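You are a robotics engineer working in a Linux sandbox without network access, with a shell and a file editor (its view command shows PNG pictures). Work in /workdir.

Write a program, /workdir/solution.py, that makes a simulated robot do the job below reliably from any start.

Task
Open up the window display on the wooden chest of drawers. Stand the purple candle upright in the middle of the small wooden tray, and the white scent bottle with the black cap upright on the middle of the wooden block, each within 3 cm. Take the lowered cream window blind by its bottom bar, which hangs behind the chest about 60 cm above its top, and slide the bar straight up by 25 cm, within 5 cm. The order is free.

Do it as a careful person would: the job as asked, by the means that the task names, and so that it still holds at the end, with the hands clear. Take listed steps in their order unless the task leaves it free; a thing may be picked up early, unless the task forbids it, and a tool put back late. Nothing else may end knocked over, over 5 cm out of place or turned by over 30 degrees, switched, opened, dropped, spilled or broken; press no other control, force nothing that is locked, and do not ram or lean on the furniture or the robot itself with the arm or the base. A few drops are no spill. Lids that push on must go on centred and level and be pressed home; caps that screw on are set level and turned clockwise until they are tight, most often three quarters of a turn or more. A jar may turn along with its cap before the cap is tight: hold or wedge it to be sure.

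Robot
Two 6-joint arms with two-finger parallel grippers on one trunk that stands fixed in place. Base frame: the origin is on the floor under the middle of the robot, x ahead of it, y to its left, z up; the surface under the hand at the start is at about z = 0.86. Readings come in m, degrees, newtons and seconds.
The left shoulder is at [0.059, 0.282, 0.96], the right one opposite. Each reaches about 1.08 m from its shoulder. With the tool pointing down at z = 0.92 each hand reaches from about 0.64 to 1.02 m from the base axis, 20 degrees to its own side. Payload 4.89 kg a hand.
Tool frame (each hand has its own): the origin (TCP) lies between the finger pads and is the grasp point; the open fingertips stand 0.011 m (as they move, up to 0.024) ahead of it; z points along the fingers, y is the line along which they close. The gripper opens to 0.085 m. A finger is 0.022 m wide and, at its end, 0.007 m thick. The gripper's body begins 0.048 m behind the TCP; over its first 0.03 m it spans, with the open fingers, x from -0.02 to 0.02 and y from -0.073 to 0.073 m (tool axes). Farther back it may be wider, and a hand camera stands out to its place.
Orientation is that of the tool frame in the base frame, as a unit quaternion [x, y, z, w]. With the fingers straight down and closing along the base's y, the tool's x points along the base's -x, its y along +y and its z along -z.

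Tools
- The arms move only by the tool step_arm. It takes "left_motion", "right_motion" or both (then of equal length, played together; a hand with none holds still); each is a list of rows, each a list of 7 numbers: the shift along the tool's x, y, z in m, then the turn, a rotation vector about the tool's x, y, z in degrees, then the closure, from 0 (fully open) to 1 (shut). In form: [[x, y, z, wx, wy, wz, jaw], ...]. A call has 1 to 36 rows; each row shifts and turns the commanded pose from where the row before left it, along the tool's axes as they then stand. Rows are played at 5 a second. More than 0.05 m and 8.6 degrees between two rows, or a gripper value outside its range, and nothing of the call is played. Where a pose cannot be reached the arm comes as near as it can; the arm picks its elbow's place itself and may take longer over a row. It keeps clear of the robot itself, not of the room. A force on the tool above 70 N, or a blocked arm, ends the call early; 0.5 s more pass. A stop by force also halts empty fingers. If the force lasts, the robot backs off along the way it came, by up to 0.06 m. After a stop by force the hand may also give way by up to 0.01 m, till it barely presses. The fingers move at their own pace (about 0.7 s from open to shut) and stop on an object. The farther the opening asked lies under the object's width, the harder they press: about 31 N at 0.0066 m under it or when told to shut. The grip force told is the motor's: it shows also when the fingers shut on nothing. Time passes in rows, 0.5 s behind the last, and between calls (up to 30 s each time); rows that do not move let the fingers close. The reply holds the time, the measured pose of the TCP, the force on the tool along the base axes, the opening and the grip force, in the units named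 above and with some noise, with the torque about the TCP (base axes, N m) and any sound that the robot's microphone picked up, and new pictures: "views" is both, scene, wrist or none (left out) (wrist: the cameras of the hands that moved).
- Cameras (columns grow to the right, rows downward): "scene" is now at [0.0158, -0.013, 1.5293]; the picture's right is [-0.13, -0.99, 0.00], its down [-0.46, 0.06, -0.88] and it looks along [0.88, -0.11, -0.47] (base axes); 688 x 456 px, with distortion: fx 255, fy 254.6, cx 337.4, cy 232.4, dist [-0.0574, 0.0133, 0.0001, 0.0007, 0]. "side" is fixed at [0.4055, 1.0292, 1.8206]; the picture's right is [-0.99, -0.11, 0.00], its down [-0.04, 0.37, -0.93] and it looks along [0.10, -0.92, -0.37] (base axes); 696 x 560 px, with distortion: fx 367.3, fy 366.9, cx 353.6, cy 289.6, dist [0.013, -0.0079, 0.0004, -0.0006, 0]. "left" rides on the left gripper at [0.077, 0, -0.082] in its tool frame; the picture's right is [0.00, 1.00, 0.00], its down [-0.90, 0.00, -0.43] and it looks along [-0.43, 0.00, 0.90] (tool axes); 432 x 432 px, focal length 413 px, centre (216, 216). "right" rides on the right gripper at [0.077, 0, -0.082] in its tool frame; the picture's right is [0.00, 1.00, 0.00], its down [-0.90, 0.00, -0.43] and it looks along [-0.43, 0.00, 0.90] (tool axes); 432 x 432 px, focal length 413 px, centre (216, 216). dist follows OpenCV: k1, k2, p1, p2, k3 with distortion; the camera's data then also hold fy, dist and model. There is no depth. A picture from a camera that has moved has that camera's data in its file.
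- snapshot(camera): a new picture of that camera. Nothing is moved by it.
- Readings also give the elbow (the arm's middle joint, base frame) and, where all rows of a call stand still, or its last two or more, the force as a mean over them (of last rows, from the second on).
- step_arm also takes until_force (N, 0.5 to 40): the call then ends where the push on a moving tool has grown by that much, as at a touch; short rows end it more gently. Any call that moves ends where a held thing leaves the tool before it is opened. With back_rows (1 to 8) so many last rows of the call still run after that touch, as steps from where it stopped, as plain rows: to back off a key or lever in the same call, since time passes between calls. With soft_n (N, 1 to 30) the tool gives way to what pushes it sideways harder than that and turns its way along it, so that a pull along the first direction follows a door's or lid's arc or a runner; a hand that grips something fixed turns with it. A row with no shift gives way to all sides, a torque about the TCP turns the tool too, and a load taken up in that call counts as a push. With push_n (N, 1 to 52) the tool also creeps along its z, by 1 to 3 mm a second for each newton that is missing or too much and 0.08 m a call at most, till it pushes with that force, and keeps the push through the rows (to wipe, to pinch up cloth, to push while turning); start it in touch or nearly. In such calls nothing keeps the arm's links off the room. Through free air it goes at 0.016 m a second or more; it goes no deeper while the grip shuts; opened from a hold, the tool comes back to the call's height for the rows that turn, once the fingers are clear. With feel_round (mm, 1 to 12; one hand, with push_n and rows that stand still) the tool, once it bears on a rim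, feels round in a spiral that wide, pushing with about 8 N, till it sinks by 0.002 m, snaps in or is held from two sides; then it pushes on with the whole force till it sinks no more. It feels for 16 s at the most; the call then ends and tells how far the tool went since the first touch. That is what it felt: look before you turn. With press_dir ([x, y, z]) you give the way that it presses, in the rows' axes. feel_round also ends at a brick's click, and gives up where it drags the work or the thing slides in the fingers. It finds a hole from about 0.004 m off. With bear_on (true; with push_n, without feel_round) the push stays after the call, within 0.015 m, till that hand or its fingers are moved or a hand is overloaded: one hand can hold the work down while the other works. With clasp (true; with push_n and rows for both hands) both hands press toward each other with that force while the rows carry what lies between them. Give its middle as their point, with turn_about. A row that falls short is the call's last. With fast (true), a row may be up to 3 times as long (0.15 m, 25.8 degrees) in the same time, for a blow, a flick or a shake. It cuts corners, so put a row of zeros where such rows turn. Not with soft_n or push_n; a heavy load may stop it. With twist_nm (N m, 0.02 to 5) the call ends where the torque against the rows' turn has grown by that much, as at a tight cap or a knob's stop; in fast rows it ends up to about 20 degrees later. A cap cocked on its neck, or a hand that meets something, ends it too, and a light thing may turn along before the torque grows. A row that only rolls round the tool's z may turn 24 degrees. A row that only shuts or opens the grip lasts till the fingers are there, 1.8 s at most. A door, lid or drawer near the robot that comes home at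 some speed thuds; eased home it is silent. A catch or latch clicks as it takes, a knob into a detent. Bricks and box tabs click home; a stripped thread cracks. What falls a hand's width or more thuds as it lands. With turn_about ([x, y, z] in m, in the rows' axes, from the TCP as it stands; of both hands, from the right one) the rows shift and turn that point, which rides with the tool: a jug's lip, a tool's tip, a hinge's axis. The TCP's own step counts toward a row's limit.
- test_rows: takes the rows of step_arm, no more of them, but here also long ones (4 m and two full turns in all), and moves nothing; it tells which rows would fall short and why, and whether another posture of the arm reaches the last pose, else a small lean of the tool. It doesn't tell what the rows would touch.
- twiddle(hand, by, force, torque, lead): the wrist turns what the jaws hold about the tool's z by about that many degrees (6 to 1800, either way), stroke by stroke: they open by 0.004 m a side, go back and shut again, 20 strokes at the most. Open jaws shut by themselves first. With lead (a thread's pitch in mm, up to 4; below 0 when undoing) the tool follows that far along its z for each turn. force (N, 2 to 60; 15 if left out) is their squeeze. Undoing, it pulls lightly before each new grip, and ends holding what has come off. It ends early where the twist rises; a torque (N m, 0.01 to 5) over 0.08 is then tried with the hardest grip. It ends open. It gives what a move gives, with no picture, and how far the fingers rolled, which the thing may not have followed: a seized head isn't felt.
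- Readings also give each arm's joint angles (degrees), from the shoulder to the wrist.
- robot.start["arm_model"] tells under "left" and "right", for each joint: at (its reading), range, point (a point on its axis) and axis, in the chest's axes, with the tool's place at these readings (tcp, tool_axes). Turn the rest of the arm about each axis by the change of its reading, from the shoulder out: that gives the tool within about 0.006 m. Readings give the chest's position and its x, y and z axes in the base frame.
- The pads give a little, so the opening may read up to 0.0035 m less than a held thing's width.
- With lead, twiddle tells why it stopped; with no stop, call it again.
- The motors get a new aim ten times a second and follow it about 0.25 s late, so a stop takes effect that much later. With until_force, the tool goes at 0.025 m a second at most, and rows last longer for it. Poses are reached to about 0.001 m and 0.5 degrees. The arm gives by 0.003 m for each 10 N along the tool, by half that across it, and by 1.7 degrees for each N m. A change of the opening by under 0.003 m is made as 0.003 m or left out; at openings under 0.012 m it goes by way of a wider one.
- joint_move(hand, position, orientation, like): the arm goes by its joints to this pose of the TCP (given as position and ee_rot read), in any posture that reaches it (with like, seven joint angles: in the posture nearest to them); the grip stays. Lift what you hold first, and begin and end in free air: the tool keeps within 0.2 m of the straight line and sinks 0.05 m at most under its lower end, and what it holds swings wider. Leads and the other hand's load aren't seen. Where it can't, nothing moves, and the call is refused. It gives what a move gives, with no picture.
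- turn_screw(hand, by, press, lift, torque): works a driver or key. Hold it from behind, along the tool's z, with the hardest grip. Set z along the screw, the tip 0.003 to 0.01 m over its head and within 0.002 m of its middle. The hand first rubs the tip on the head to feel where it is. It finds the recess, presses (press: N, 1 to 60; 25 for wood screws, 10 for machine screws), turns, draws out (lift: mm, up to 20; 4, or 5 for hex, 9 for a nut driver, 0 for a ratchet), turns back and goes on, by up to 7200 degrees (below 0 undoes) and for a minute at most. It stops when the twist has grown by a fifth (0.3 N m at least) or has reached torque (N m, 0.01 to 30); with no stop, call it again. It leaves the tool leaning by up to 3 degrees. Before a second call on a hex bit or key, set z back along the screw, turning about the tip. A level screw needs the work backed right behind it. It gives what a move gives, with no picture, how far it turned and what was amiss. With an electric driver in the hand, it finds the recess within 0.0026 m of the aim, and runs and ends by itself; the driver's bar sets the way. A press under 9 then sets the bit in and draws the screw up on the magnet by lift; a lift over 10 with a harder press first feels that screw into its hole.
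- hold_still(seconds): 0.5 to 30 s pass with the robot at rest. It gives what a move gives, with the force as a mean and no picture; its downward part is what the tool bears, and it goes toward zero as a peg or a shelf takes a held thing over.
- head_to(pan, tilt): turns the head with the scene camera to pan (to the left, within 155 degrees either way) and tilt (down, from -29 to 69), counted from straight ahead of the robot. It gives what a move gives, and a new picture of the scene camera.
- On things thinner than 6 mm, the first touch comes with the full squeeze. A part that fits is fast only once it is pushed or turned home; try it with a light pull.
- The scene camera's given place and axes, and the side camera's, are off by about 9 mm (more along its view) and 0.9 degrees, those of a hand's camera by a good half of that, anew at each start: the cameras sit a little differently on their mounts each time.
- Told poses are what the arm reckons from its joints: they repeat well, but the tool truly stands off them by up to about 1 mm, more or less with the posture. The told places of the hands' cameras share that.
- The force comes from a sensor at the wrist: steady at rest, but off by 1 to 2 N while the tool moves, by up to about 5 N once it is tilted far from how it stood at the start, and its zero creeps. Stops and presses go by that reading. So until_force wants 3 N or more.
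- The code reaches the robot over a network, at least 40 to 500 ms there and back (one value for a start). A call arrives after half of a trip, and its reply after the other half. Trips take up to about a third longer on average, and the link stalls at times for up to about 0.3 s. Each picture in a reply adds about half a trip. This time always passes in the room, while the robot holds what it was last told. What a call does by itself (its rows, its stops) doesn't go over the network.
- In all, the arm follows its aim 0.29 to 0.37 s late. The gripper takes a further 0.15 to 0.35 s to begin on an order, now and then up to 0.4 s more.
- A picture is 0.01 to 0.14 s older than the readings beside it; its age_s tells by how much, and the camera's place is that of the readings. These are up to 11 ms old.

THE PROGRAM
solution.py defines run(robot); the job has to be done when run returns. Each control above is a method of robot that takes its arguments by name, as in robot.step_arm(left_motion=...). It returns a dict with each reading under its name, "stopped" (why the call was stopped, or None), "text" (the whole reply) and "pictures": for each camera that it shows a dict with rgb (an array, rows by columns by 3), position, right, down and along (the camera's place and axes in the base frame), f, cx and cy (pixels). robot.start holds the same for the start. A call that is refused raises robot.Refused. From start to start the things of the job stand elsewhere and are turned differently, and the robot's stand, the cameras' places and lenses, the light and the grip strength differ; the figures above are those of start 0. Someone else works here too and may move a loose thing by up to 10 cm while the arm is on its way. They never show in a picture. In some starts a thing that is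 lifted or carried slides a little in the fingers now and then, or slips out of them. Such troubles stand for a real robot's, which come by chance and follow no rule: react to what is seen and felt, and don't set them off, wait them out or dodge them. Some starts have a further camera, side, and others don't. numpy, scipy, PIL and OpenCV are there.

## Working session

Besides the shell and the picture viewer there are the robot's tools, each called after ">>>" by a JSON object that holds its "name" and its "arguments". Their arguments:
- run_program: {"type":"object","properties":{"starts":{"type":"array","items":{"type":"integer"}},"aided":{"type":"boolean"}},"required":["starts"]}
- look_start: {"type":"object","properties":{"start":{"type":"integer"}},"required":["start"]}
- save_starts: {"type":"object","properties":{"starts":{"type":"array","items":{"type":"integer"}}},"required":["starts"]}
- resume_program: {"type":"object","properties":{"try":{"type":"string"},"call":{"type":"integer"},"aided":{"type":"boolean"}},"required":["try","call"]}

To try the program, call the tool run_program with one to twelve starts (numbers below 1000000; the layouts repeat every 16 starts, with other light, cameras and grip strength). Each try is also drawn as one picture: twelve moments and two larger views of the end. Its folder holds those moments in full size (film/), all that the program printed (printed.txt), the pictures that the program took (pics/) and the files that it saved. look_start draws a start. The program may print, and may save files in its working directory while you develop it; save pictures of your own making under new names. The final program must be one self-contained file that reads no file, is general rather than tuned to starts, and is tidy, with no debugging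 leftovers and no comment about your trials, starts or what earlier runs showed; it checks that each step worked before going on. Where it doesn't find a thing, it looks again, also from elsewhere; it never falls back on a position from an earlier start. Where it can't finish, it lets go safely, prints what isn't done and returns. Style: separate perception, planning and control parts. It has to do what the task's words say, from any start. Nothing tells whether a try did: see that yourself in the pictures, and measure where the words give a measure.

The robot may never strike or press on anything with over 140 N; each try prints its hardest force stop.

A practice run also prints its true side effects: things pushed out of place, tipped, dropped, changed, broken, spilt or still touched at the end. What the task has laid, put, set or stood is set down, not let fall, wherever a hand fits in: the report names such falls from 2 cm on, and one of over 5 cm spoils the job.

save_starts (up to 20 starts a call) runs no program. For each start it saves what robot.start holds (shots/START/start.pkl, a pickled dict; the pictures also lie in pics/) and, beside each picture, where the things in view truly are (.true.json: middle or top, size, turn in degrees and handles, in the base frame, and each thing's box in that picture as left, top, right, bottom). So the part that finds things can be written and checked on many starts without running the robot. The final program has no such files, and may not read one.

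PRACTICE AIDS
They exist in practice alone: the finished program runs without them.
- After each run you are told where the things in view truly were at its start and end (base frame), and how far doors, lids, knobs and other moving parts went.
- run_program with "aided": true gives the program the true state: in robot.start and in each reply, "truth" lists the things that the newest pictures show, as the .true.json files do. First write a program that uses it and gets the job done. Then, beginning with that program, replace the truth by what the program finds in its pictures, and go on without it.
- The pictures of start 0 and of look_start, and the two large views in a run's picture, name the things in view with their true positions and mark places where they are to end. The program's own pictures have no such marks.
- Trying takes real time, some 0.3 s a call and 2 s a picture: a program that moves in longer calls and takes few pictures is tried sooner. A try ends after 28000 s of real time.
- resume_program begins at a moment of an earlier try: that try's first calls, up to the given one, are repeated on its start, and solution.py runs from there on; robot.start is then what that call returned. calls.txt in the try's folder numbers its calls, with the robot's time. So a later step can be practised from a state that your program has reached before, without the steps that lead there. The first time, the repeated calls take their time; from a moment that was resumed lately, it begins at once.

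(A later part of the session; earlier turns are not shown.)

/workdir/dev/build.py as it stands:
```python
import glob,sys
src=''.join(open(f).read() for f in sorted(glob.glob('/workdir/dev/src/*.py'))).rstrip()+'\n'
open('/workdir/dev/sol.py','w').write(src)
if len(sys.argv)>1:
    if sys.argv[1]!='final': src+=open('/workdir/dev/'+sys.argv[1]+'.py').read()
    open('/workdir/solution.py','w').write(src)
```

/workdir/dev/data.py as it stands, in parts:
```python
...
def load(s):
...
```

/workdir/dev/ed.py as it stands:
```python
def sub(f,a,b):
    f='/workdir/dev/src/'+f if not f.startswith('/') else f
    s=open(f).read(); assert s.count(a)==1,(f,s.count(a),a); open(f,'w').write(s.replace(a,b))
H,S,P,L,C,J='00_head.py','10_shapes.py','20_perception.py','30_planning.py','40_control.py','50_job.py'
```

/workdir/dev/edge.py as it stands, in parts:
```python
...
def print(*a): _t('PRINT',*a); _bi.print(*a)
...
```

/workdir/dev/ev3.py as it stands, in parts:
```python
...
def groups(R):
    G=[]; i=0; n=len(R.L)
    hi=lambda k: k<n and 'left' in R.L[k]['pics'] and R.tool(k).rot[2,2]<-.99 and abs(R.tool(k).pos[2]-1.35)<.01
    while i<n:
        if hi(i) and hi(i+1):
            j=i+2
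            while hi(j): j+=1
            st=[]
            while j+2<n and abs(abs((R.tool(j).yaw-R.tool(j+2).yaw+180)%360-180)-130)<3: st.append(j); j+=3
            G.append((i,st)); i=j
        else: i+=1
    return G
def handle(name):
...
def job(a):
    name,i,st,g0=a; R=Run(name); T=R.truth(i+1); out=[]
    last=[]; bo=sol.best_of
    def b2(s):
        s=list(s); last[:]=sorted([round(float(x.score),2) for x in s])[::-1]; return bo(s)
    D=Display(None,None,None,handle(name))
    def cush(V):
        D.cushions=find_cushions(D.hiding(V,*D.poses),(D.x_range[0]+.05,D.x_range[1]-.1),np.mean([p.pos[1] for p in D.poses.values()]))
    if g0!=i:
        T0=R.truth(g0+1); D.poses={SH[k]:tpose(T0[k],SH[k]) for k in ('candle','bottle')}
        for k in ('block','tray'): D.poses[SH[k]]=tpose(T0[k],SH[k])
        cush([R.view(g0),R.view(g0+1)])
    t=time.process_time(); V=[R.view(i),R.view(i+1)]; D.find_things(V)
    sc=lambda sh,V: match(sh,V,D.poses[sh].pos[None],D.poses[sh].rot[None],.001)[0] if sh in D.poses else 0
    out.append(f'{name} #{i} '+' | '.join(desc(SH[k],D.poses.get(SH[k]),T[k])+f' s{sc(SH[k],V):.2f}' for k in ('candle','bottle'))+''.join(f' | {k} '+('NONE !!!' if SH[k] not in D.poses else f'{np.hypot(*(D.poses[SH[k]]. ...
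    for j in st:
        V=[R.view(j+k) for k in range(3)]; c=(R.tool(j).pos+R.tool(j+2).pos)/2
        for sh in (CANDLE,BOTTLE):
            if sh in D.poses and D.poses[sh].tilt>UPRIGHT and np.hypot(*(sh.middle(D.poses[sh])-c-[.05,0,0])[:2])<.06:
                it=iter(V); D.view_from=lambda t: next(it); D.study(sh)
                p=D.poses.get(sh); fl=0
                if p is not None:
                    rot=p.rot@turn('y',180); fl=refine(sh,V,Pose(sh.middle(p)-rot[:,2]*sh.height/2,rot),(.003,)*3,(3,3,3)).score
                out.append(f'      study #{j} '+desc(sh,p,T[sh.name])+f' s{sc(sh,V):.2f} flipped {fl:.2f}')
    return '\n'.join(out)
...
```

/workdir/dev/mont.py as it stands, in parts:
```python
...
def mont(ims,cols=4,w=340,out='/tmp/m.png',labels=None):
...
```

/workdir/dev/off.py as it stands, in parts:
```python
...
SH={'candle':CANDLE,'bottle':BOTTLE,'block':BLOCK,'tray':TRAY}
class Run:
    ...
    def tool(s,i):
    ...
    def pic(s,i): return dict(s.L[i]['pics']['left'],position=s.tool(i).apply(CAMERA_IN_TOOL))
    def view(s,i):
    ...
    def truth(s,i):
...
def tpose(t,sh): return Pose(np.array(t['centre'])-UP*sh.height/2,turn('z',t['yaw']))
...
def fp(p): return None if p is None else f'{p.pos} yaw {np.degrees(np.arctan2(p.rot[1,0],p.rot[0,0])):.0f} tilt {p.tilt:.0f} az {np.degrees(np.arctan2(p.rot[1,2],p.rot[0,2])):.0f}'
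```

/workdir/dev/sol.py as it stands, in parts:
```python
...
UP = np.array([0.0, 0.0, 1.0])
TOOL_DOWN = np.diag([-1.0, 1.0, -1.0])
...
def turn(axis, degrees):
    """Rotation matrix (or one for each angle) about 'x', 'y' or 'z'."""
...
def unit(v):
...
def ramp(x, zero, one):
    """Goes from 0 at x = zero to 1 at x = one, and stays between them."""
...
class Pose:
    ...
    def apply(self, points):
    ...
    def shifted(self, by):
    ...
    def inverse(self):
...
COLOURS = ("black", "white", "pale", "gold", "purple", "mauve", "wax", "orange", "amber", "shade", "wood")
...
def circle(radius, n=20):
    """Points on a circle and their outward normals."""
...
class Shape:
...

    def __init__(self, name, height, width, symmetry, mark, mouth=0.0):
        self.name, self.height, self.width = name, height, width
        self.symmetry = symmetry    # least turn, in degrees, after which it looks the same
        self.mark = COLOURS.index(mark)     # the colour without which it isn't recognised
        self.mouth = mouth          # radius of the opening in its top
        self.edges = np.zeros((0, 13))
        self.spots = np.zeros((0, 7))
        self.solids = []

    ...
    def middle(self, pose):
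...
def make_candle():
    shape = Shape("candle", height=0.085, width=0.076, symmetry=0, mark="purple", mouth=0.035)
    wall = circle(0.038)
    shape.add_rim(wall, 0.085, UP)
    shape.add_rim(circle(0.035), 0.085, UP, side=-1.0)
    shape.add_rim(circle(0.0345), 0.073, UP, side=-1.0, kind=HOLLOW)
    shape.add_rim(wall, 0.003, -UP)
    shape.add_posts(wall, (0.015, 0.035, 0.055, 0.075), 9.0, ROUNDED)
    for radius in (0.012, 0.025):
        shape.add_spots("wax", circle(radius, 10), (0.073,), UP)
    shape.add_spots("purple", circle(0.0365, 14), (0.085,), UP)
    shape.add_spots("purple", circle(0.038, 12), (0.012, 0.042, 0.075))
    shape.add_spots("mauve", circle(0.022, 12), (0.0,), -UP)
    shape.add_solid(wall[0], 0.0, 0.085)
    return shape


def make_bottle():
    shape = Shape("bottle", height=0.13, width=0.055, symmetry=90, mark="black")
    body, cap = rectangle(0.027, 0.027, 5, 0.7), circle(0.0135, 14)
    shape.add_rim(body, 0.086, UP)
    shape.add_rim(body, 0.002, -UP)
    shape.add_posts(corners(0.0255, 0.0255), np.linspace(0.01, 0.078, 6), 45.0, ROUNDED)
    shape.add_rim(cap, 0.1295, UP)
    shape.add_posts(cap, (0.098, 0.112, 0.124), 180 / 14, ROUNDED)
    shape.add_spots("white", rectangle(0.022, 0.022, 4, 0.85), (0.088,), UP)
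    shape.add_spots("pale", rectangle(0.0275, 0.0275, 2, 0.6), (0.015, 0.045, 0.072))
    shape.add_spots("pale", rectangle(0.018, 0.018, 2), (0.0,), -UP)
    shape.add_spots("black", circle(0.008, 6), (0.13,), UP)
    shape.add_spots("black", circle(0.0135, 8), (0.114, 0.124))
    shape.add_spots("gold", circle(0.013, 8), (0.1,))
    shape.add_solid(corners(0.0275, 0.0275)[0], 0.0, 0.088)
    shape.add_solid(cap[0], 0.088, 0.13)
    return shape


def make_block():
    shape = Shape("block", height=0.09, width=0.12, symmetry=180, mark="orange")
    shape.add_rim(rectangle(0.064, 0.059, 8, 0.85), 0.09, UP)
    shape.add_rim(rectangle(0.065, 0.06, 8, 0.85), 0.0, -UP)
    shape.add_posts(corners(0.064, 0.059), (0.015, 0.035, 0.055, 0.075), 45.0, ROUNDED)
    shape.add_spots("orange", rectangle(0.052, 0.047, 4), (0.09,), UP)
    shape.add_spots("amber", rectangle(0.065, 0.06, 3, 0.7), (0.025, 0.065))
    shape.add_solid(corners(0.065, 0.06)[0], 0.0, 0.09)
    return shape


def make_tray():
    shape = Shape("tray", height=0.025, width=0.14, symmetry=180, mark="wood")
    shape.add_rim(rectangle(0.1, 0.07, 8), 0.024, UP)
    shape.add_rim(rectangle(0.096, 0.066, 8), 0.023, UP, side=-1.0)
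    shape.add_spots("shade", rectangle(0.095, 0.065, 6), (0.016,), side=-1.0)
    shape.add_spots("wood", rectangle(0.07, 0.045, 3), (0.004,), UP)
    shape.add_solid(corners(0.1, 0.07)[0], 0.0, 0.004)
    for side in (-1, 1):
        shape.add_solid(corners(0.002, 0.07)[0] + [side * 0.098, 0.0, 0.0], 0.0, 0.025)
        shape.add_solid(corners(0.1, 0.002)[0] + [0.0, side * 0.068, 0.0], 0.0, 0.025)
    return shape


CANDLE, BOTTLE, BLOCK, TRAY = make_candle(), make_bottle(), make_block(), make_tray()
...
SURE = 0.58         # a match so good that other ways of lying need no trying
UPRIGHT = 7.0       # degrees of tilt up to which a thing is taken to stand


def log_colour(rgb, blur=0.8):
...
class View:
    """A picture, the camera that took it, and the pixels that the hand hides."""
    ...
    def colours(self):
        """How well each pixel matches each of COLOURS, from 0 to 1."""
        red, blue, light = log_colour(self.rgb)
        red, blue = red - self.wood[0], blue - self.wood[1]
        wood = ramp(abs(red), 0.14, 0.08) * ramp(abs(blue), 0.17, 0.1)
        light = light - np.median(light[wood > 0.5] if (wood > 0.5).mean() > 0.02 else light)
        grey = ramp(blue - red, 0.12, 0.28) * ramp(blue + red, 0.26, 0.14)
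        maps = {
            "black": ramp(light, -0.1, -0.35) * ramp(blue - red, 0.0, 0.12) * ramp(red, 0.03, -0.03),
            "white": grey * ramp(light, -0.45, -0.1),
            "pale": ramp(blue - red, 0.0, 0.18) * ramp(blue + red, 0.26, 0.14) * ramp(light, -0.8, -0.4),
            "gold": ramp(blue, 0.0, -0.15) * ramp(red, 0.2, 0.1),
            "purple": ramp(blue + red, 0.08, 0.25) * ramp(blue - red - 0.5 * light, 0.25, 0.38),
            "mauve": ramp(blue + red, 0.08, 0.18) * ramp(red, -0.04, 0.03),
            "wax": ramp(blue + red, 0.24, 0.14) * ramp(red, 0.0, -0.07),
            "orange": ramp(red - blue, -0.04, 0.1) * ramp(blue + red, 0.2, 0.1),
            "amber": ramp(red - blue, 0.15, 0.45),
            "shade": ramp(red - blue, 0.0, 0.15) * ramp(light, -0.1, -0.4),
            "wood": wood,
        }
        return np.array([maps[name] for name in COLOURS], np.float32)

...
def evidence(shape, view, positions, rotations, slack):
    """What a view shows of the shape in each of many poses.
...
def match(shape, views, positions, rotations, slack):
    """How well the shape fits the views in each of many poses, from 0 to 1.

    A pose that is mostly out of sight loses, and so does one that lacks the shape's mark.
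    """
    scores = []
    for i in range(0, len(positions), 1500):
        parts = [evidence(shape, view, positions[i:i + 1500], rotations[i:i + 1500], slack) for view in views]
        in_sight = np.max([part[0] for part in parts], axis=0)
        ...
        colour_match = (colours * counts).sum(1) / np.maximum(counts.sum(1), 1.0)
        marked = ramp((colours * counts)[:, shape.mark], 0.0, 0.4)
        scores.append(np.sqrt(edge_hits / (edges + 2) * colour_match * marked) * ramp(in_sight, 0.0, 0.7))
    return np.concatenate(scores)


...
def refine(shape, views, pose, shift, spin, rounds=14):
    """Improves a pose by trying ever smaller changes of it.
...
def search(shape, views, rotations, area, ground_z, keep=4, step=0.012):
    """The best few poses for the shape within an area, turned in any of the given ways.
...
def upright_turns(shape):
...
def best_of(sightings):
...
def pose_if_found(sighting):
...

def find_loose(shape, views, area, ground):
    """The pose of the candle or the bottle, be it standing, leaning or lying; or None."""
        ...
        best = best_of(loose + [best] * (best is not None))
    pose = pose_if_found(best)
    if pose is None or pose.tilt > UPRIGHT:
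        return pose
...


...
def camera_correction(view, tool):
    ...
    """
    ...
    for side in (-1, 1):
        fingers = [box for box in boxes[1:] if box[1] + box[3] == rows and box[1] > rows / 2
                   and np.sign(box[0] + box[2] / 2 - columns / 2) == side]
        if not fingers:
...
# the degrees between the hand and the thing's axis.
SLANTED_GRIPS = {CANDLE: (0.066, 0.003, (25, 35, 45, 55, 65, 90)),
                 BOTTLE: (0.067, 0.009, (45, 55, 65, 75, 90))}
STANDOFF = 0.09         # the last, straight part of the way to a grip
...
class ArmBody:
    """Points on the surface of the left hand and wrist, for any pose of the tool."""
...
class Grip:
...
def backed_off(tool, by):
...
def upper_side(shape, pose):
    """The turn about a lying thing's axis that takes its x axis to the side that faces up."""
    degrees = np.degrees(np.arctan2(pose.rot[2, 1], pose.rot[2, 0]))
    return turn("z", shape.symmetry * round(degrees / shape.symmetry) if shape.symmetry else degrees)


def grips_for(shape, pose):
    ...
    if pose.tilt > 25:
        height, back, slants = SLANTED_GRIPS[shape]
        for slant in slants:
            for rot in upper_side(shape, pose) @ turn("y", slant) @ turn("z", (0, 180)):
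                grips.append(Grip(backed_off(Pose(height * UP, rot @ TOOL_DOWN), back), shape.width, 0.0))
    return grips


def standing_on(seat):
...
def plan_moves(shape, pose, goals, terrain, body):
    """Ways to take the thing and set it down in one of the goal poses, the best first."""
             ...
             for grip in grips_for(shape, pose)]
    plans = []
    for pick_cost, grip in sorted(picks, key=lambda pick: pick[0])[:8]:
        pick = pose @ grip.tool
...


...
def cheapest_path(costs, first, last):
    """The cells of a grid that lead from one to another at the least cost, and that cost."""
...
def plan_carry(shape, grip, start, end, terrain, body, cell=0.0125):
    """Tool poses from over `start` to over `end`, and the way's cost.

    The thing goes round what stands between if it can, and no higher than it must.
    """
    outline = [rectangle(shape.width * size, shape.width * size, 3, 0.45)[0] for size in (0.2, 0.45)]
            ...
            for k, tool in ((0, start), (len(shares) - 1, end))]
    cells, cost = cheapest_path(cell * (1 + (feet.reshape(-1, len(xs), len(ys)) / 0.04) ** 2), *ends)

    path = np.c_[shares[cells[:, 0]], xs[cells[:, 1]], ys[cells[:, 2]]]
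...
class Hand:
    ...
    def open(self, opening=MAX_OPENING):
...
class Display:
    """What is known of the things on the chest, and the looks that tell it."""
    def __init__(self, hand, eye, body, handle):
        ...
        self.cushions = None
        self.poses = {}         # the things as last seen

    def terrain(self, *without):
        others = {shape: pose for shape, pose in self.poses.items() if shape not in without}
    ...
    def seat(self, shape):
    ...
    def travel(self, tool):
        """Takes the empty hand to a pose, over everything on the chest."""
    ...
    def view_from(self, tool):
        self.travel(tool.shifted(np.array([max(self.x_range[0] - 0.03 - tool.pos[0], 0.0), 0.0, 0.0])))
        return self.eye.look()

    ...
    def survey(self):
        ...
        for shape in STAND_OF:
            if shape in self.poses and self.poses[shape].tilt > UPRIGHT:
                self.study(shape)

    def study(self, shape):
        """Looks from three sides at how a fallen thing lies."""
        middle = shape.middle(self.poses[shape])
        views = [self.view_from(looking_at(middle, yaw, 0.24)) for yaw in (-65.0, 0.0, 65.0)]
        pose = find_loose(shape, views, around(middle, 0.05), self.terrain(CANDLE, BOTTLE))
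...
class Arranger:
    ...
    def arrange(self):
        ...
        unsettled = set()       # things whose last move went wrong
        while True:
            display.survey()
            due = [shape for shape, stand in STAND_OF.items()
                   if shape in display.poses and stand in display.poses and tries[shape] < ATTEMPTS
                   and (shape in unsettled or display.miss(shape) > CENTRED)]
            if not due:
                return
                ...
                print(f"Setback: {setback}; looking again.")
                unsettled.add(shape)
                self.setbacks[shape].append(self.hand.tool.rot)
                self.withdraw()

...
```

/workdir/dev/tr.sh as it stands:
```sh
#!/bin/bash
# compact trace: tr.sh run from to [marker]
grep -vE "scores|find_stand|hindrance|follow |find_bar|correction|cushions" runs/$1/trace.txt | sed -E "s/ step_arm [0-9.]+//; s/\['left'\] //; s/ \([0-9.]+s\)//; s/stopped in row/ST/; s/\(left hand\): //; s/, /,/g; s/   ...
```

View /tmp/m.png

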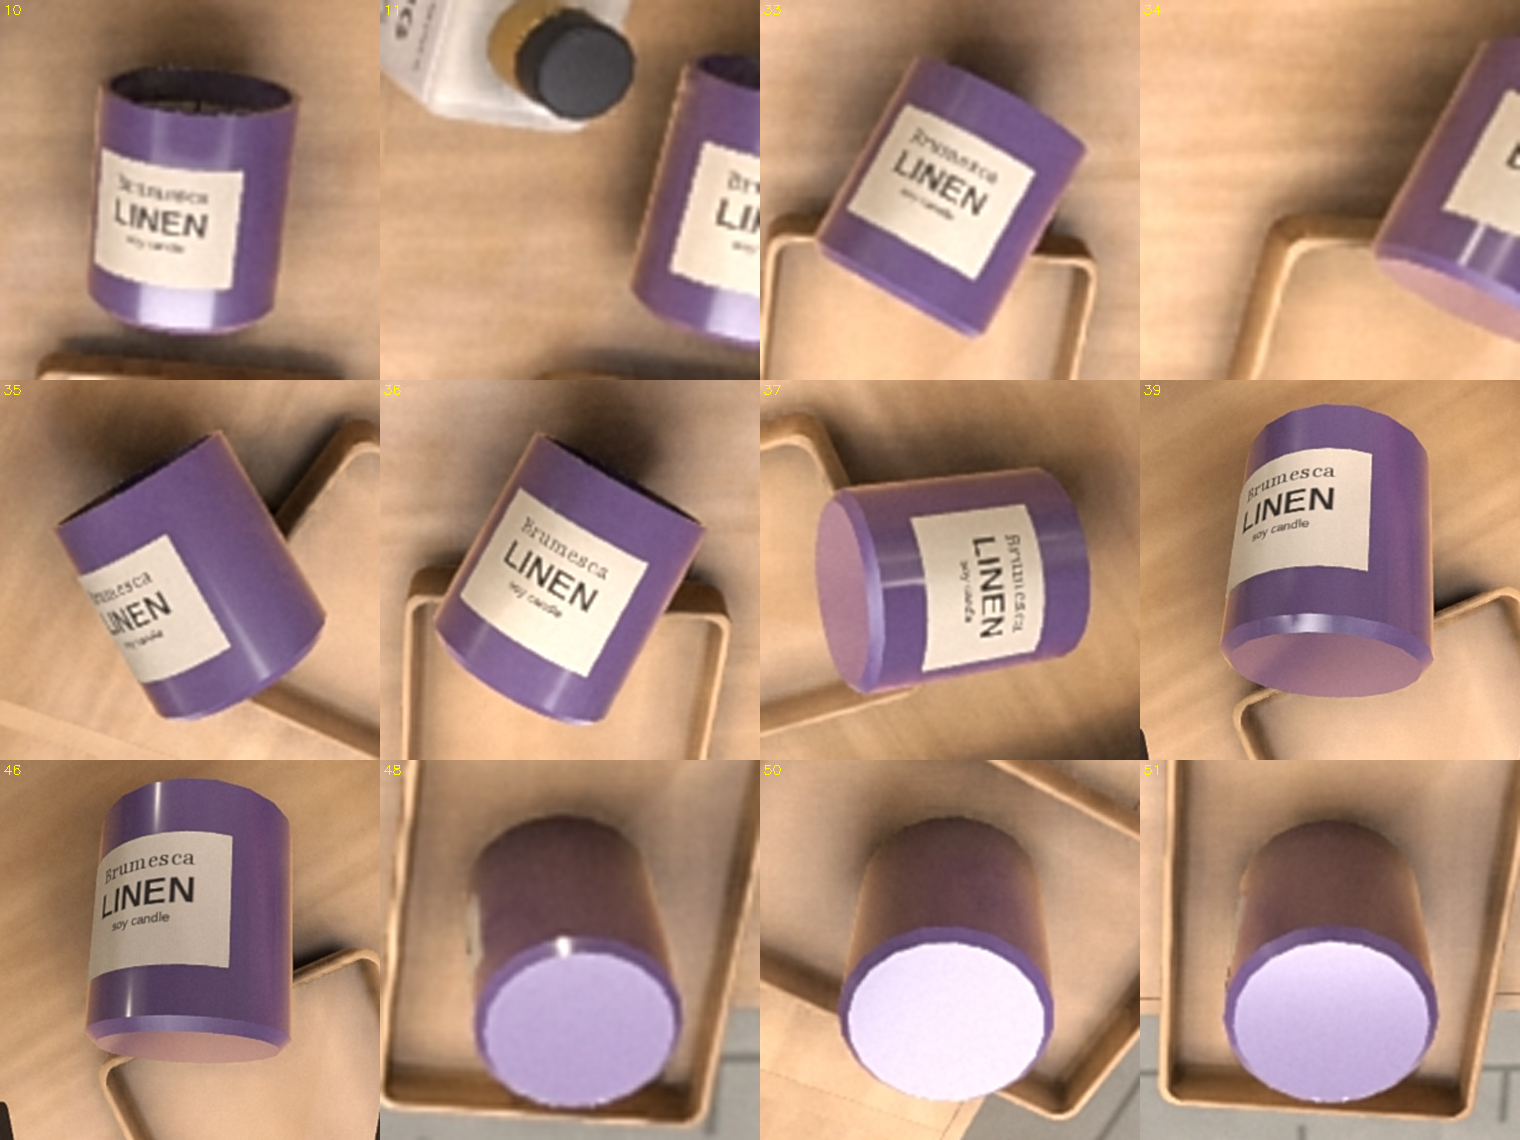

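```bash
cd /workdir; dev/tr.sh 008_start26 1 16; echo; grep -E "correction|find_bar" runs/008_start{25,26,29}/trace.txt | cut -c1-150; dev/tr.sh 008_start29 1 60 find_loose| grep -vE "^[0-9]+ \[.*1\.[13][0-9]*\].*w 0.08[0-9]* 0\.[0-9] $"
```

```text
 choose_plan candle -> Plan(w 0.076 pick P([0.3939 0.3444 0.918 ] yaw -179 tilt 180 az 0) place P([0.6046 0.3379 0.922 ] yaw 180 tilt 180 az 0) cost 0.0054)
27 [0.3942,0.344,1.1321] F [0.6,0.3,-0.1] w 0.0852 0.0 
28 PIC 8 [('candle',[0.393,0.345,0.902],0),('bottle',[0.437,-0.001,0.925],0)]
 find_again candle -> P([0.3932 0.3444 0.86 ] yaw 2 tilt 0 az 0)
29 [0.3932,0.3445,1.0083] F [0.2,0.4,-0.2] w 0.0852 0.1 
30 PIC 9 [('candle',[0.393,0.345,0.902],0),('bottle',[0.437,-0.001,0.925],0)]
 find_again candle -> P([0.3931 0.345 0.86 ] yaw 7 tilt 0 az 0)
31 [0.3935,0.3456,0.9981] F [0.5,0.1,-0.1] w 0.0852 0.0 
32 [0.3937,0.3454,0.9551] F [0.2,0.6,0.8] w 0.0852 0.6 ST 2 F changed by as much
PRINT Setback: the fingers met something beside the candle; looking again.
33 [0.3942,0.344,1.1328] F [0.0,0.7,-0.1] w 0.0852 0.1 
34 [0.3484,0.3194,1.3492] F [0.1,0.4,0.1] w 0.0852 0.1 
35 PIC 10 [('candle',[0.381,0.276,0.902],0),('bottle',[0.437,-0.001,0.925],0)]
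36 [0.3491,0.0808,1.3502] F [0.4,0.4,0.3] w 0.0852 0.1 
37 PIC 11 [('candle',[0.381,0.276,0.902],0),('bottle',[0.437,-0.001,0.925],0)]
 find_loose candle -> P([0.3811 0.2742 0.86 ] yaw -2 tilt 0 az 0)

runs/008_start25/trace.txt:  camera_correction -> None (0.0s)
runs/008_start25/trace.txt:  camera_correction -> None (0.0s)
runs/008_start25/trace.txt:  find_bar -> [0.63  0.244 1.452] (0.1s)
runs/008_start25/trace.txt:  camera_correction -> None (0.0s)
runs/008_start25/trace.txt:  camera_correction -> None (0.0s)
runs/008_start25/trace.txt:  find_bar -> [0.631  0.245  1.6975] (0.1s)
runs/008_start26/trace.txt:  camera_correction -> P([ 0.0008  0.0028 -0.0059] yaw 0 tilt 0 az 0) (0.0s)
runs/008_start26/trace.txt:  find_bar -> [0.69  0.248 1.461] (0.1s)
runs/008_start26/trace.txt:  find_bar -> [0.689  0.249  1.7135] (0.1s)
runs/008_start29/trace.txt:  camera_correction -> None (0.0s)
runs/008_start29/trace.txt:  camera_correction -> None (0.0s)
runs/008_start29/trace.txt:  find_bar -> [0.687 0.257 1.455] (0.2s)
runs/008_start29/trace.txt:  camera_correction -> None (0.0s)
runs/008_start29/trace.txt:  camera_correction -> None (0.0s)
runs/008_start29/trace.txt:  find_bar -> [0.688  0.259  1.7015] (0.1s)
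 find_loose candle -> P([0.4185 0.1164 0.86 ] yaw 1 tilt 0 az 0)
 find_loose bottle -> P([ 0.4019 -0.0047 0.8663] yaw 52 tilt 12 az 137)
28 PIC 10 [('candle',[0.426,0.108,0.902],0),('bottle',[0.397,0.001,0.925],0)]
30 PIC 11 [('candle',[0.426,0.108,0.902],0),('bottle',[0.397,0.001,0.925],0)]
32 PIC 12 [('candle',[0.426,0.108,0.902],0),('bottle',[0.397,0.001,0.925],0)]
 find_loose bottle -> None
34 PIC 13 [('candle',[0.426,0.108,0.902],0),('bottle',[0.397,0.001,0.925],0)]
 find_again block -> P([0.6076 0.0429 0.86 ] yaw 2 tilt 0 az 0)
 choose_plan bottle -> Plan(w 0.055 pick P([0.3884 0.0079 0.9513] yaw -128 tilt 168 az -43) place P([0.6076 0.0429 1.037 ] yaw 180 tilt 180 az 0) cost 0.0081)
37 [0.3746,0.0204,1.1428] F [0.3,-0.6,0.9] w 0.0792 0.1 
38 [0.3748,0.0211,1.0396] F [0.6,-0.4,1.2] w 0.0792 0.1 
39 PIC 14 [('candle',[0.426,0.108,0.902],0),('bottle',[0.397,0.001,0.925],0)]
 find_again bottle -> None
PRINT Setback: the bottle isn't where it was; looking again.
43 PIC 15 [('candle',[0.426,0.108,0.902],0),('bottle',[0.397,0.001,0.925],0)]
45 PIC 16 [('candle',[0.426,0.108,0.902],0),('bottle',[0.397,0.001,0.925],0)]
 find_loose candle -> P([0.4184 0.1165 0.86 ] yaw -2 tilt 0 az 0)
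 find_loose bottle -> P([0.3909 0.0088 0.86 ] yaw 53 tilt 0 az 0)
47 PIC 17 [('candle',[0.426,0.108,0.902],0),('bottle',[0.397,0.001,0.925],0)]
 find_again tray -> P([0.5944 0.2308 0.86 ] yaw -12 tilt 0 az 0)
 choose_plan candle -> Plan(w 0.076 pick P([0.4184 0.1165 0.918 ] yaw -152 tilt 180 az 0) place P([0.5944 0.2308 0.922 ] yaw 180 tilt 180 az 0) cost 0.0066)
50 PIC 18 [('candle',[0.426,0.108,0.902],0),('bottle',[0.397,0.001,0.925],0)]
 find_again candle -> P([0.4179 0.1108 0.86 ] yaw -2 tilt 0 az 0)
51 [0.4181,0.1164,1.0083] F [-0.1,0.3,0.4] w 0.0853 0.1 
52 PIC 19 [('candle',[0.426,0.108,0.902],0),('bottle',[0.397,0.001,0.925],0)]
 find_again candle -> P([0.419 0.1107 0.86 ] yaw 1 tilt 0 az 0)
54 [0.4196,0.1109,0.9553] F [0.2,-0.2,1.0] w 0.0853 0.1 ST 2 F changed by as much
PRINT Setback: the fingers met something beside the candle; looking again.
57 PIC 20 [('candle',[0.426,0.108,0.902],0),('bottle',[0.397,0.001,0.925],0)]
59 PIC 21 [('candle',[0.426,0.108,0.902],0),('bottle',[0.397,0.001,0.925],0)]
 find_loose candle -> P([0.4184 0.1165 0.86 ] yaw 1 tilt 0 az 0)
 find_loose bottle -> P([ 0.4039 -0.0026 0.8662] yaw 50 tilt 12 az 144)
61 PIC 22 [('candle',[0.426,0.108,0.902],0),('bottle',[0.397,0.001,0.925],0)]
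63 PIC 23 [('candle',[0.426,0.108,0.902],0),('bottle',[0.397,0.001,0.925],0)]
65 PIC 24 [('candle',[0.426,0.108,0.902],0),('bottle',[0.397,0.001,0.925],0)]
 find_loose bottle -> None
67 PIC 25 [('candle',[0.426,0.108,0.902],0),('bottle',[0.397,0.001,0.925],0)]
 find_again block -> P([0.6072 0.0428 0.86 ] yaw 2 tilt 0 az 0)
 choose_plan bottle -> Plan(w 0.055 pick P([0.3892 0.008 0.9513] yaw 50 tilt 168 az -36) place P([0.6072 0.0428 1.037 ] yaw 180 tilt 180 az 0) cost 0.0130)
70 [0.3747,0.0191,1.1422] F [0.5,0.0,-0.5] w 0.0792 0.0 
```

```bash
cd /workdir; cat > /tmp/a.py <<'E'
import sys; sys.path.insert(0,'/workdir/dev')
from off import *
ims=[]
for s in (25,29,26):
    R=Run(f'008_start{s}')
    for i in (0,2):
        v=View(R.pic(i)); g=v.rgb.astype(np.float32).mean(2); rows,columns=g.shape
        backdrop = np.median(g[3 * rows // 4:, 2 * columns // 5:3 * columns // 5]); print(s,i,backdrop)
        ims+=[v.rgb[...,::-1]]
        if i==0: ims+=[((g<.7*backdrop)*255).astype(np.uint8)]
mont(ims,3,432)
E
python3 /tmp/a.py
```

```text
25 0 186.0
25 2 172.0
29 0 172.33333
29 2 178.0
26 0 153.33333
26 2 150.66667
```

View /tmp/m.png

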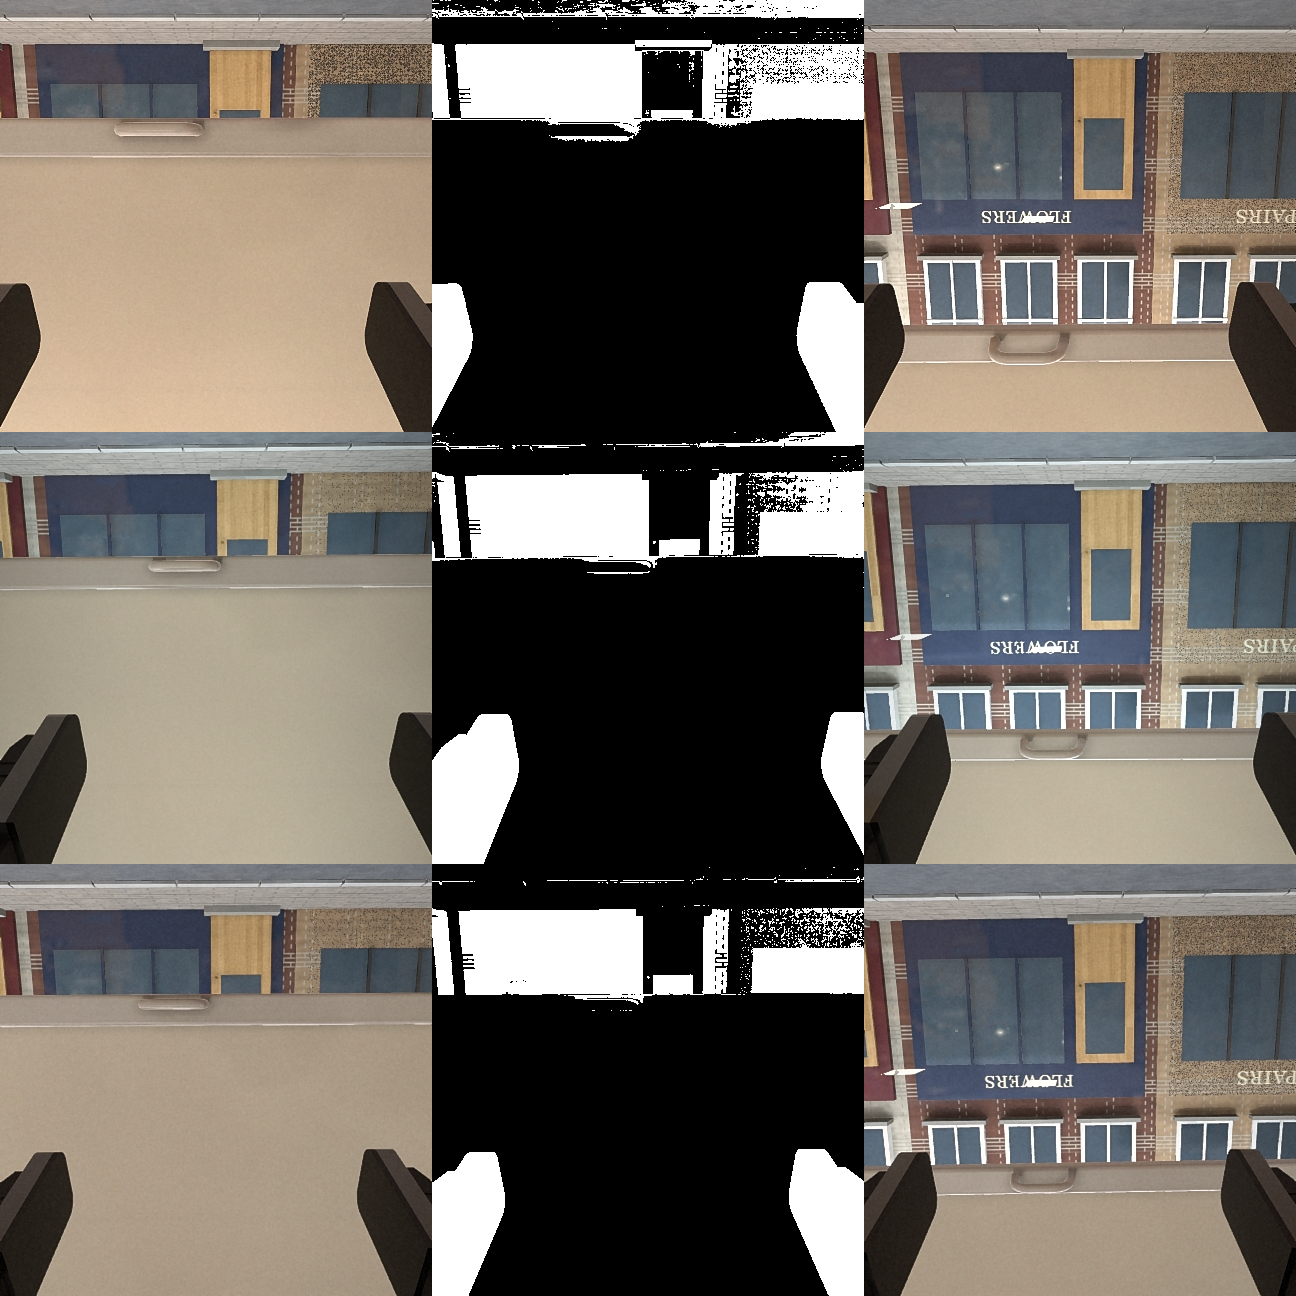

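```bash
cd /workdir; cat > /tmp/e.py <<'E'
import sys,re; sys.path.insert(0,'/workdir/dev')
from ed import *
sub(P,'''        fingers = [box for box in boxes[1:] if box[1] + box[3] == rows and box[1] > rows / 2
''','''        fingers = [box for box in boxes[1:] if box[1] > rows / 2 and box[3] > rows / 8
''')
sub(S,'symmetry, mark, mouth=0.0):','symmetry, marks, mouth=0.0):')
sub(S,'''        self.mark = COLOURS.index(mark)     # the colour without which it isn't recognised
''','''        self.marks = [COLOURS.index(colour) for colour in marks]    # colours that it is known by
''')
sub(S,'mark="purple"','marks=("purple", "wax", "mauve")')
sub(S,'mark="black"','marks=("black",)')
sub(S,'mark="orange"','marks=("orange",)')
sub(S,'mark="wood"','marks=("wood",)')
sub(S,'(0.012, 0.042, 0.075))','(0.009, 0.016, 0.07, 0.078))')
sub(P,'''ramp(blue + red, 0.08, 0.18) * ramp(red, -0.04, 0.03),''','''ramp(blue + red, 0.1, 0.17),''')
sub(P,'''"wax": ramp(blue + red, 0.24, 0.14)''','''"wax": ramp(blue + red, 0.18, 0.11)''')
sub(P,'''        marked = ramp((colours * counts)[:, shape.mark], 0.0, 0.4)
''','''        marked = counts[:, shape.marks[0]] * (1 - counts * ramp(colours, 0.4, 0.0))[:, shape.marks].min(1)
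''')
sub(P,'''    A pose that is mostly out of sight loses, and so does one that lacks the shape's mark.
''','''    A pose loses if it is mostly out of sight, if the shape's first mark doesn't show, or
    if any of its marks isn't where it should show.
''')
s=open('/workdir/dev/src/'+P).read()
a=s.index('def find_loose'); b=s.index('    pose = pose_if_found(best)\n')
s=s[:a]+'''def fit_any_way(shape, views, poses):
    """The best fit, tilted in any way, that is reached from one of the poses."""
    return best_of(refine(shape, views, pose, shift, (spin,) * 3, rounds=24) for pose in poses
                   for shift, spin in (((0.004, 0.004, 0.0), 6.0), ((0.012, 0.012, 0.01), 18.0)))


def find_loose(shape, views, area, ground):
    """The pose of the candle or the bottle, be it standing, leaning or lying; or None."""
    guesses = search(shape, views, upright_turns(shape), area, ground.z_at)
    if not guesses:
        return None
    best = best_of(refine(shape, views, guess.pose, (0.002, 0.002, 0.003), (3.0, 3.0, 3.0))
                   for guess in guesses)
    if best.score < SURE or best.pose.tilt > UPRIGHT:
        guesses = guesses[:2] + search(shape, views, FALLEN_TURNS, area, ground.z_at)
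        best = best_of([best, fit_any_way(shape, views, [guess.pose for guess in guesses])])
        end_for_end = best.pose @ Pose(shape.height * UP, turn("y", 180.0))
        best = best_of([best, fit_any_way(shape, views, [end_for_end])])
'''+s[b:]
open('/workdir/dev/src/'+P,'w').write(s)
sub(P,'''UPRIGHT = 7.0       # degrees of tilt up to which a thing is taken to stand
''','''UPRIGHT = 7.0       # degrees of tilt up to which a thing is taken to stand
FALLEN_TURNS = np.vstack([turn("z", np.arange(0.0, 360.0, 20.0)) @ turn("y", 90.0), turn("y", [180.0])])
''')
E
python3 /tmp/e.py; python3 dev/build.py; sed -i 's/s{sc(SH\[k\],V):.2f}/s{sc(SH[k],V):.2f}/' dev/ev3.py; time python3 dev/ev3.py '008_start33,007_start17,007_start19' | cut -c1-150
```

```text
007_start17 #10 candle e [ 6  0 -4] tilt 90/90 az -1 s0.62 | bottle e [2 0 0] tilt 0/0 az 0 s0.64 | block 3 | tray 4 11s
      study #12 candle e [1 0 1] tilt 91/90 az -2 s0.60 flipped 0.30
007_start17 #18 candle e [11 -4 14] tilt 51/90 az -6 !!! s0.64 | bottle e [ 3 -1 10] tilt 96/90 az 91 s0.64 | block 4 | tray 4 15s
      study #20 bottle e [2 0 4] tilt 89/90 az 91 s0.56 flipped 0.18
      study #23 candle e [1 0 1] tilt 91/90 az -2 s0.61 flipped 0.55
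007_start17 #29 candle e [ 5  0 -4] tilt 90/90 az -2 s0.63 | bottle e [ 3 -1  0] tilt 0/0 az 0 s0.64 | block 3 | tray 3 11s
      study #31 candle e [1 1 1] tilt 92/90 az -1 s0.59 flipped 0.27
007_start17 #36 candle e [ 0 -3  4] tilt 95/90 az 88 s0.62 | bottle e [ 2 -2  0] tilt 0/0 az 0 s0.64 | block 3 | tray 1 12s
      study #38 candle e [1 0 3] tilt 91/90 az -89 s0.68 flipped 0.51
007_start19 #10 candle e [-1  3  1] tilt 0/0 az 0 s0.70 | bottle e [-3  4  5] tilt 98/90 az 114 s0.62 | block 3 | tray 5 10s
      study #12 bottle e [-3  1  2] tilt 89/90 az 117 s0.53 flipped 0.22
007_start19 #18 candle e [-1 -1  2] tilt 92/90 az -173 s0.61 | bottle e [-3  3  5] tilt 98/90 az 115 s0.63 | block 3 | tray 5 16s
      study #20 bottle e [-1  1  2] tilt 90/90 az 116 s0.55 flipped 0.18
      study #23 candle e [-1  1  1] tilt 92/90 az -172 s0.57 flipped 0.49
007_start19 #29 candle e [-2  3  2] tilt 92/90 az -171 s0.62 | bottle e [1 3 0] tilt 0/0 az 0 s0.66 | block 3 | tray 5 11s
      study #31 candle e [-1  1  1] tilt 91/90 az -173 s0.59 flipped 0.51
008_start33 #10 candle e [ 2 -1  2] tilt 93/90 az 176 s0.66 | bottle e [ 2 -2  0] tilt 0/0 az 0 s0.65 | block 4 | tray 2 11s
      study #12 candle e [ 1 -1  0] tilt 91/90 az 176 s0.67 flipped 0.56
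008_start33 #17 candle e [ 2 -1  1] tilt 91/90 az 149 s0.69 | bottle e [ 2 -2  0] tilt 0/0 az 0 s0.65 | block 3 | tray 2 11s
      study #19 candle e [ 0 -1  1] tilt 92/90 az 150 s0.65 flipped 0.56
008_start33 #26 candle e [ 2 -1  1] tilt 91/90 az 150 s0.68 | bottle e [ 2 -2  0] tilt 0/0 az 0 s0.66 | block 4 | tray 2 12s
      study #28 candle e [ 0 -1  1] tilt 91/90 az 150 s0.65 flipped 0.56
008_start33 #33 candle e [3 0 1] tilt 66/113 az -32 !!! s0.69 | bottle e [ 2 -2  0] tilt 0/0 az 0 s0.67 | block 3 | tray 3 12s
      study #35 candle e [ 1 -1  1] tilt 115/113 az 147 s0.67 flipped 0.56
008_start33 #48 candle e [ 4 -2 -2] tilt 178/180 az -63 s0.65 | bottle e [ 2 -1  0] tilt 0/0 az 0 s0.65 | block 3 | tray 2 12s
      study #50 candle e [1 0 1] tilt 179/180 az 7 s0.61 flipped 0.22
real	2m9.757s
user	3m58.930s
sys	0m1.751s
```

```bash
cd /workdir; cat > /tmp/a.py <<'E'
import sys; sys.path.insert(0,'/workdir/dev')
from off import *
for run,j,az,tilt in (('008_start33',35,147,114),('008_start33',12,176,90),('007_start17',23,-1,90)):
    R=Run(run); V=[R.view(j+k) for k in range(3)]; c=np.array(R.truth(j)['candle']['centre'])
    rot=turn('z',az)@turn('y',tilt); p=Pose(c-rot[:,2]*.0425,rot)
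    for q in (p,p@Pose(.085*UP,turn('y',180.))):
        b=fit_any_way(CANDLE,V,[q]); print(fp(b.pose),CANDLE.middle(b.pose)-c,round(b.score,2))
        for v in V:
            e=evidence(CANDLE,v,b.pose.pos[None],b.pose.rot[None],.001); eye=unit(b.pose.inverse().apply(v.camera.pos)-.04*UP)
            print('    facing %.2f edges %.2f'%(eye[2],e[1][0]/e[2][0]),'hit',(e[3]/(e[4]+1e-9))[0,4:7].round(2),'w',e[4][0,4:7].round(1))
E
python3 /tmp/a.py
```

```text
[0.5682 0.3725 0.9301] yaw -36 tilt 115 az 148 [ 0.0016 -0.0009  0.0013] 0.67
    facing 0.13 edges 0.46 hit [0.92 0.   0.  ] w [18.  0.  0.]
    facing 0.14 edges 0.49 hit [0.97 0.   0.  ] w [18.  0.  0.]
    facing -0.38 edges 0.45 hit [0.97 1.   0.  ] w [17.8  6.3  0. ]
[0.5005 0.414  0.896 ] yaw 143 tilt 71 az -30 [ 0.0015 -0.     -0.0014] 0.56
    facing -0.20 edges 0.25 hit [0.92 1.   0.  ] w [18.   1.6  0. ]
    facing -0.23 edges 0.38 hit [0.97 0.77 0.  ] w [18.   2.3  0. ]
    facing 0.28 edges 0.41 hit [0.97 0.   0.  ] w [21.5  0.   0. ]
[0.4965 0.3782 0.8987] yaw -88 tilt 91 az 176 [ 0.0011 -0.0011  0.0002] 0.67
    facing 0.28 edges 0.44 hit [0.84 0.   0.  ] w [21.4  0.   0. ]
    facing 0.55 edges 0.53 hit [0.84 0.   1.  ] w [28.   0.  14.2]
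    facing 0.21 edges 0.48 hit [0.93 0.   0.  ] w [19.6  0.   0. ]
[0.4088 0.3844 0.898 ] yaw 122 tilt 88 az -4 [-0.0018 -0.0004  0.0011] 0.56
    facing -0.25 edges 0.34 hit [0.89 0.88 0.  ] w [18.2  2.8  0. ]
    facing -0.53 edges 0.48 hit [0.91 0.57 0.  ] w [17.3 10.7  0. ]
    facing -0.18 edges 0.41 hit [0.93 0.4  0.  ] w [18.3  1.   0. ]
[0.5875 0.3848 0.9033] yaw -96 tilt 91 az -2 [0.001  0.0003 0.0006] 0.61
    facing -0.15 edges 0.39 hit [0.89 0.   0.  ] w [17.9  0.   0. ]
    facing -0.44 edges 0.43 hit [0.87 0.98 0.  ] w [17.5  7.9  0. ]
    facing -0.10 edges 0.39 hit [0.95 0.   0.  ] w [17.9  0.   0. ]
[0.6766 0.3808 0.9113] yaw -123 tilt 99 az 178 [ 0.0057 -0.0006  0.0024] 0.55
    facing 0.02 edges 0.35 hit [0.88 0.   0.  ] w [17.9  0.   0. ]
    facing 0.30 edges 0.37 hit [0.86 0.   0.  ] w [21.2  0.   0. ]
    facing -0.03 edges 0.31 hit [0.91 0.   0.  ] w [17.9  0.   0. ]
```

```bash
cd /workdir; cat > /tmp/e.py <<'E'
import sys,re; sys.path.insert(0,'/workdir/dev')
from ed import *
sub(L,'''    The thing goes round what stands between if it can, and no higher than it must.
''','''    The thing goes round what stands between if it can, and no higher than it must,
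    least of all near the chest's front edge.
''')
sub(L,'''    cells, cost = cheapest_path(cell * (1 + (feet.reshape(-1, len(xs), len(ys)) / 0.04) ** 2), *ends)
''','''    near_edge = ramp(xs - terrain.x_range[0], 0.2, 0.06)[:, None]
    risk = (feet.reshape(-1, len(xs), len(ys)) / 0.04) ** 2 * (1 + 2 * near_edge)
    cells, cost = cheapest_path(cell * (1 + risk), *ends)
''')
sub(L,'''    """The turn about a lying thing's axis that takes its x axis to the side that faces up."""
    degrees = np.degrees(np.arctan2(pose.rot[2, 1], pose.rot[2, 0]))
''','''    """The turn about a fallen thing's axis that takes its x axis to the side that faces up.

    For one that stands on its head, that is the side toward the robot.
    """
    x, y, _ = (UP if pose.tilt < 155 else np.array([-1.0, 0.0, 0.0])) @ pose.rot
    degrees = np.degrees(np.arctan2(y, x))
''')
sub(L,'''        height, back, slants = SLANTED_GRIPS[shape]
        for slant in slants:
            for rot in upper_side(shape, pose) @ turn("y", slant) @ turn("z", (0, 180)):
                grips.append(Grip(backed_off(Pose(height * UP, rot @ TOOL_DOWN), back), shape.width, 0.0))
''','''        for height, back, slants in SLANTED_GRIPS[shape]:
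            grips += [Grip(backed_off(Pose(height * UP, rot @ TOOL_DOWN), back), shape.width, 0.0)
                      for slant in slants
                      for rot in upper_side(shape, pose) @ turn("y", slant) @ turn("z", (0, 180))]
''')
sub(L,'''SLANTED_GRIPS = {CANDLE: (0.066, 0.003, (25, 35, 45, 55, 65, 90)),
                 BOTTLE: (0.067, 0.009, (45, 55, 65, 75, 90))}''','''SLANTED_GRIPS = {CANDLE: [(0.066, 0.003, (25, 35, 45, 55, 65, 90)), (0.02, 0.003, (125, 140))],
                 BOTTLE: [(0.067, 0.009, (45, 55, 65, 75, 90))]}''')
sub(L,'''    plans = []
    for pick_cost, grip in sorted(picks, key=lambda pick: pick[0])[:8]:''','''    plans = []
    for pick_cost, grip in sorted(picks, key=lambda pick: pick[0])[:12]:''')
sub(J,'''        self.poses = {}         # the things as last seen
''','''        self.poses = {}         # the things as last seen
        self.upset = set()      # things that fell, or may have
''')
sub(J,'''        self.travel(tool.shifted(np.array([max(self.x_range[0] - 0.03 - tool.pos[0], 0.0), 0.0, 0.0])))
''','''        x = np.clip(tool.pos[0], self.x_range[0] - 0.03, self.x_range[1] - 0.14)
        self.travel(Pose(np.r_[x, tool.pos[1:]], tool.rot))
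''')
sub(J,'''            if shape in self.poses and self.poses[shape].tilt > UPRIGHT:
                self.study(shape)
''','''            if shape in self.poses and (shape in self.upset or self.poses[shape].tilt > UPRIGHT):
                self.study(shape)
''')
sub(J,'''        """Looks from three sides at how a fallen thing lies."""
''','''        """Looks from all round at how a thing stands or lies."""
        self.upset.add(shape)
''')
sub(J,'(-65.0, 0.0, 65.0)','(100.0, 35.0, -35.0, -100.0)')
sub(J,'''                unsettled.add(shape)
''','''                unsettled.add(shape)
                display.upset.add(shape)
''')
sub('/workdir/dev/ev3.py','''            while j+2<n and abs(abs((R.tool(j).yaw-R.tool(j+2).yaw+180)%360-180)-130)<3: st.append(j); j+=3
''','''            while True:
                dy=lambda k: abs((R.tool(j).yaw-R.tool(j+k).yaw+180)%360-180) if j+k<n else 0
                m=3 if abs(dy(2)-130)<2 else 4 if abs(dy(3)-160)<3 and abs(dy(2)-135)<3 else 0
                if not m: break
                st.append((j,m)); j+=m
''')
sub('/workdir/dev/ev3.py','''    for j in st:
        V=[R.view(j+k) for k in range(3)]; c=(R.tool(j).pos+R.tool(j+2).pos)/2
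''','''    for j,m in st:
        V=[R.view(j+k) for k in range(m)]; c=(R.tool(j).pos+R.tool(j+m-1).pos)/2-[.08*(m==4),0,0]; V=(V+V[1:2])[:4]
''')
sub('/workdir/dev/ev3.py','D.poses[sh].tilt>UPRIGHT and np.hypot(*(sh.middle(D.poses[sh])-c-[.05,0,0])[:2])<.06','np.hypot(*(sh.middle(D.poses[sh])-c-[.05,0,0])[:2])<.07')
E
python3 /tmp/e.py; python3 dev/build.py; cat > dev/paths.py <<'E'
import sys; sys.path.insert(0,'/workdir/dev')
from off import *
from ev3 import handle
st=pickle.load(open(sorted(glob.glob('/workdir/shots/*/start.pkl'))[0],'rb')); body=ArmBody(st)
ims=[]
for d in sorted(glob.glob('/workdir/runs/00[78]_*'))[:16]:
    name=d.split('/')[-1]; R=Run(name); T=R.truth(6); h=handle(name)
    D=Display(None,None,body,h); D.poses={SH[k]:tpose(T[k],SH[k]) for k in SH}; D.cushions=(h[1]-.315,h[1]+.215)
    te=D.terrain(); im=np.dstack([(te._grown[0.0]*1500).clip(0,200).astype(np.uint8)]*3); im[te.xs<te.x_range[0]]=(60,0,0)
    im=cv2.resize(im,None,fx=3,fy=3,interpolation=0)
    for sh in (BOTTLE,CANDLE):
        t=D.terrain(sh); p=plan_moves(sh,D.poses[sh],standing_on(D.seat(sh)),t,body)[0]
        way,c=plan_carry(sh,p.grip,p.pick,p.place,t,body)
        for w in way:
            f=(w@p.grip.tool.inverse()).pos; cv2.circle(im,tuple(((f[:2]-te.ORIGIN)/te.CELL*3).astype(int).tolist()),3,(0,255,0) if f[2]<.89 else (0,255,255) if f[2]<.92 else (0,0,255),-1)
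    ims.append(im[270:810,330:800].transpose(1,0,2)[::-1,::-1].copy())
mont(ims,4,400)
E
python3 dev/paths.py
```

```text
(no output)
```

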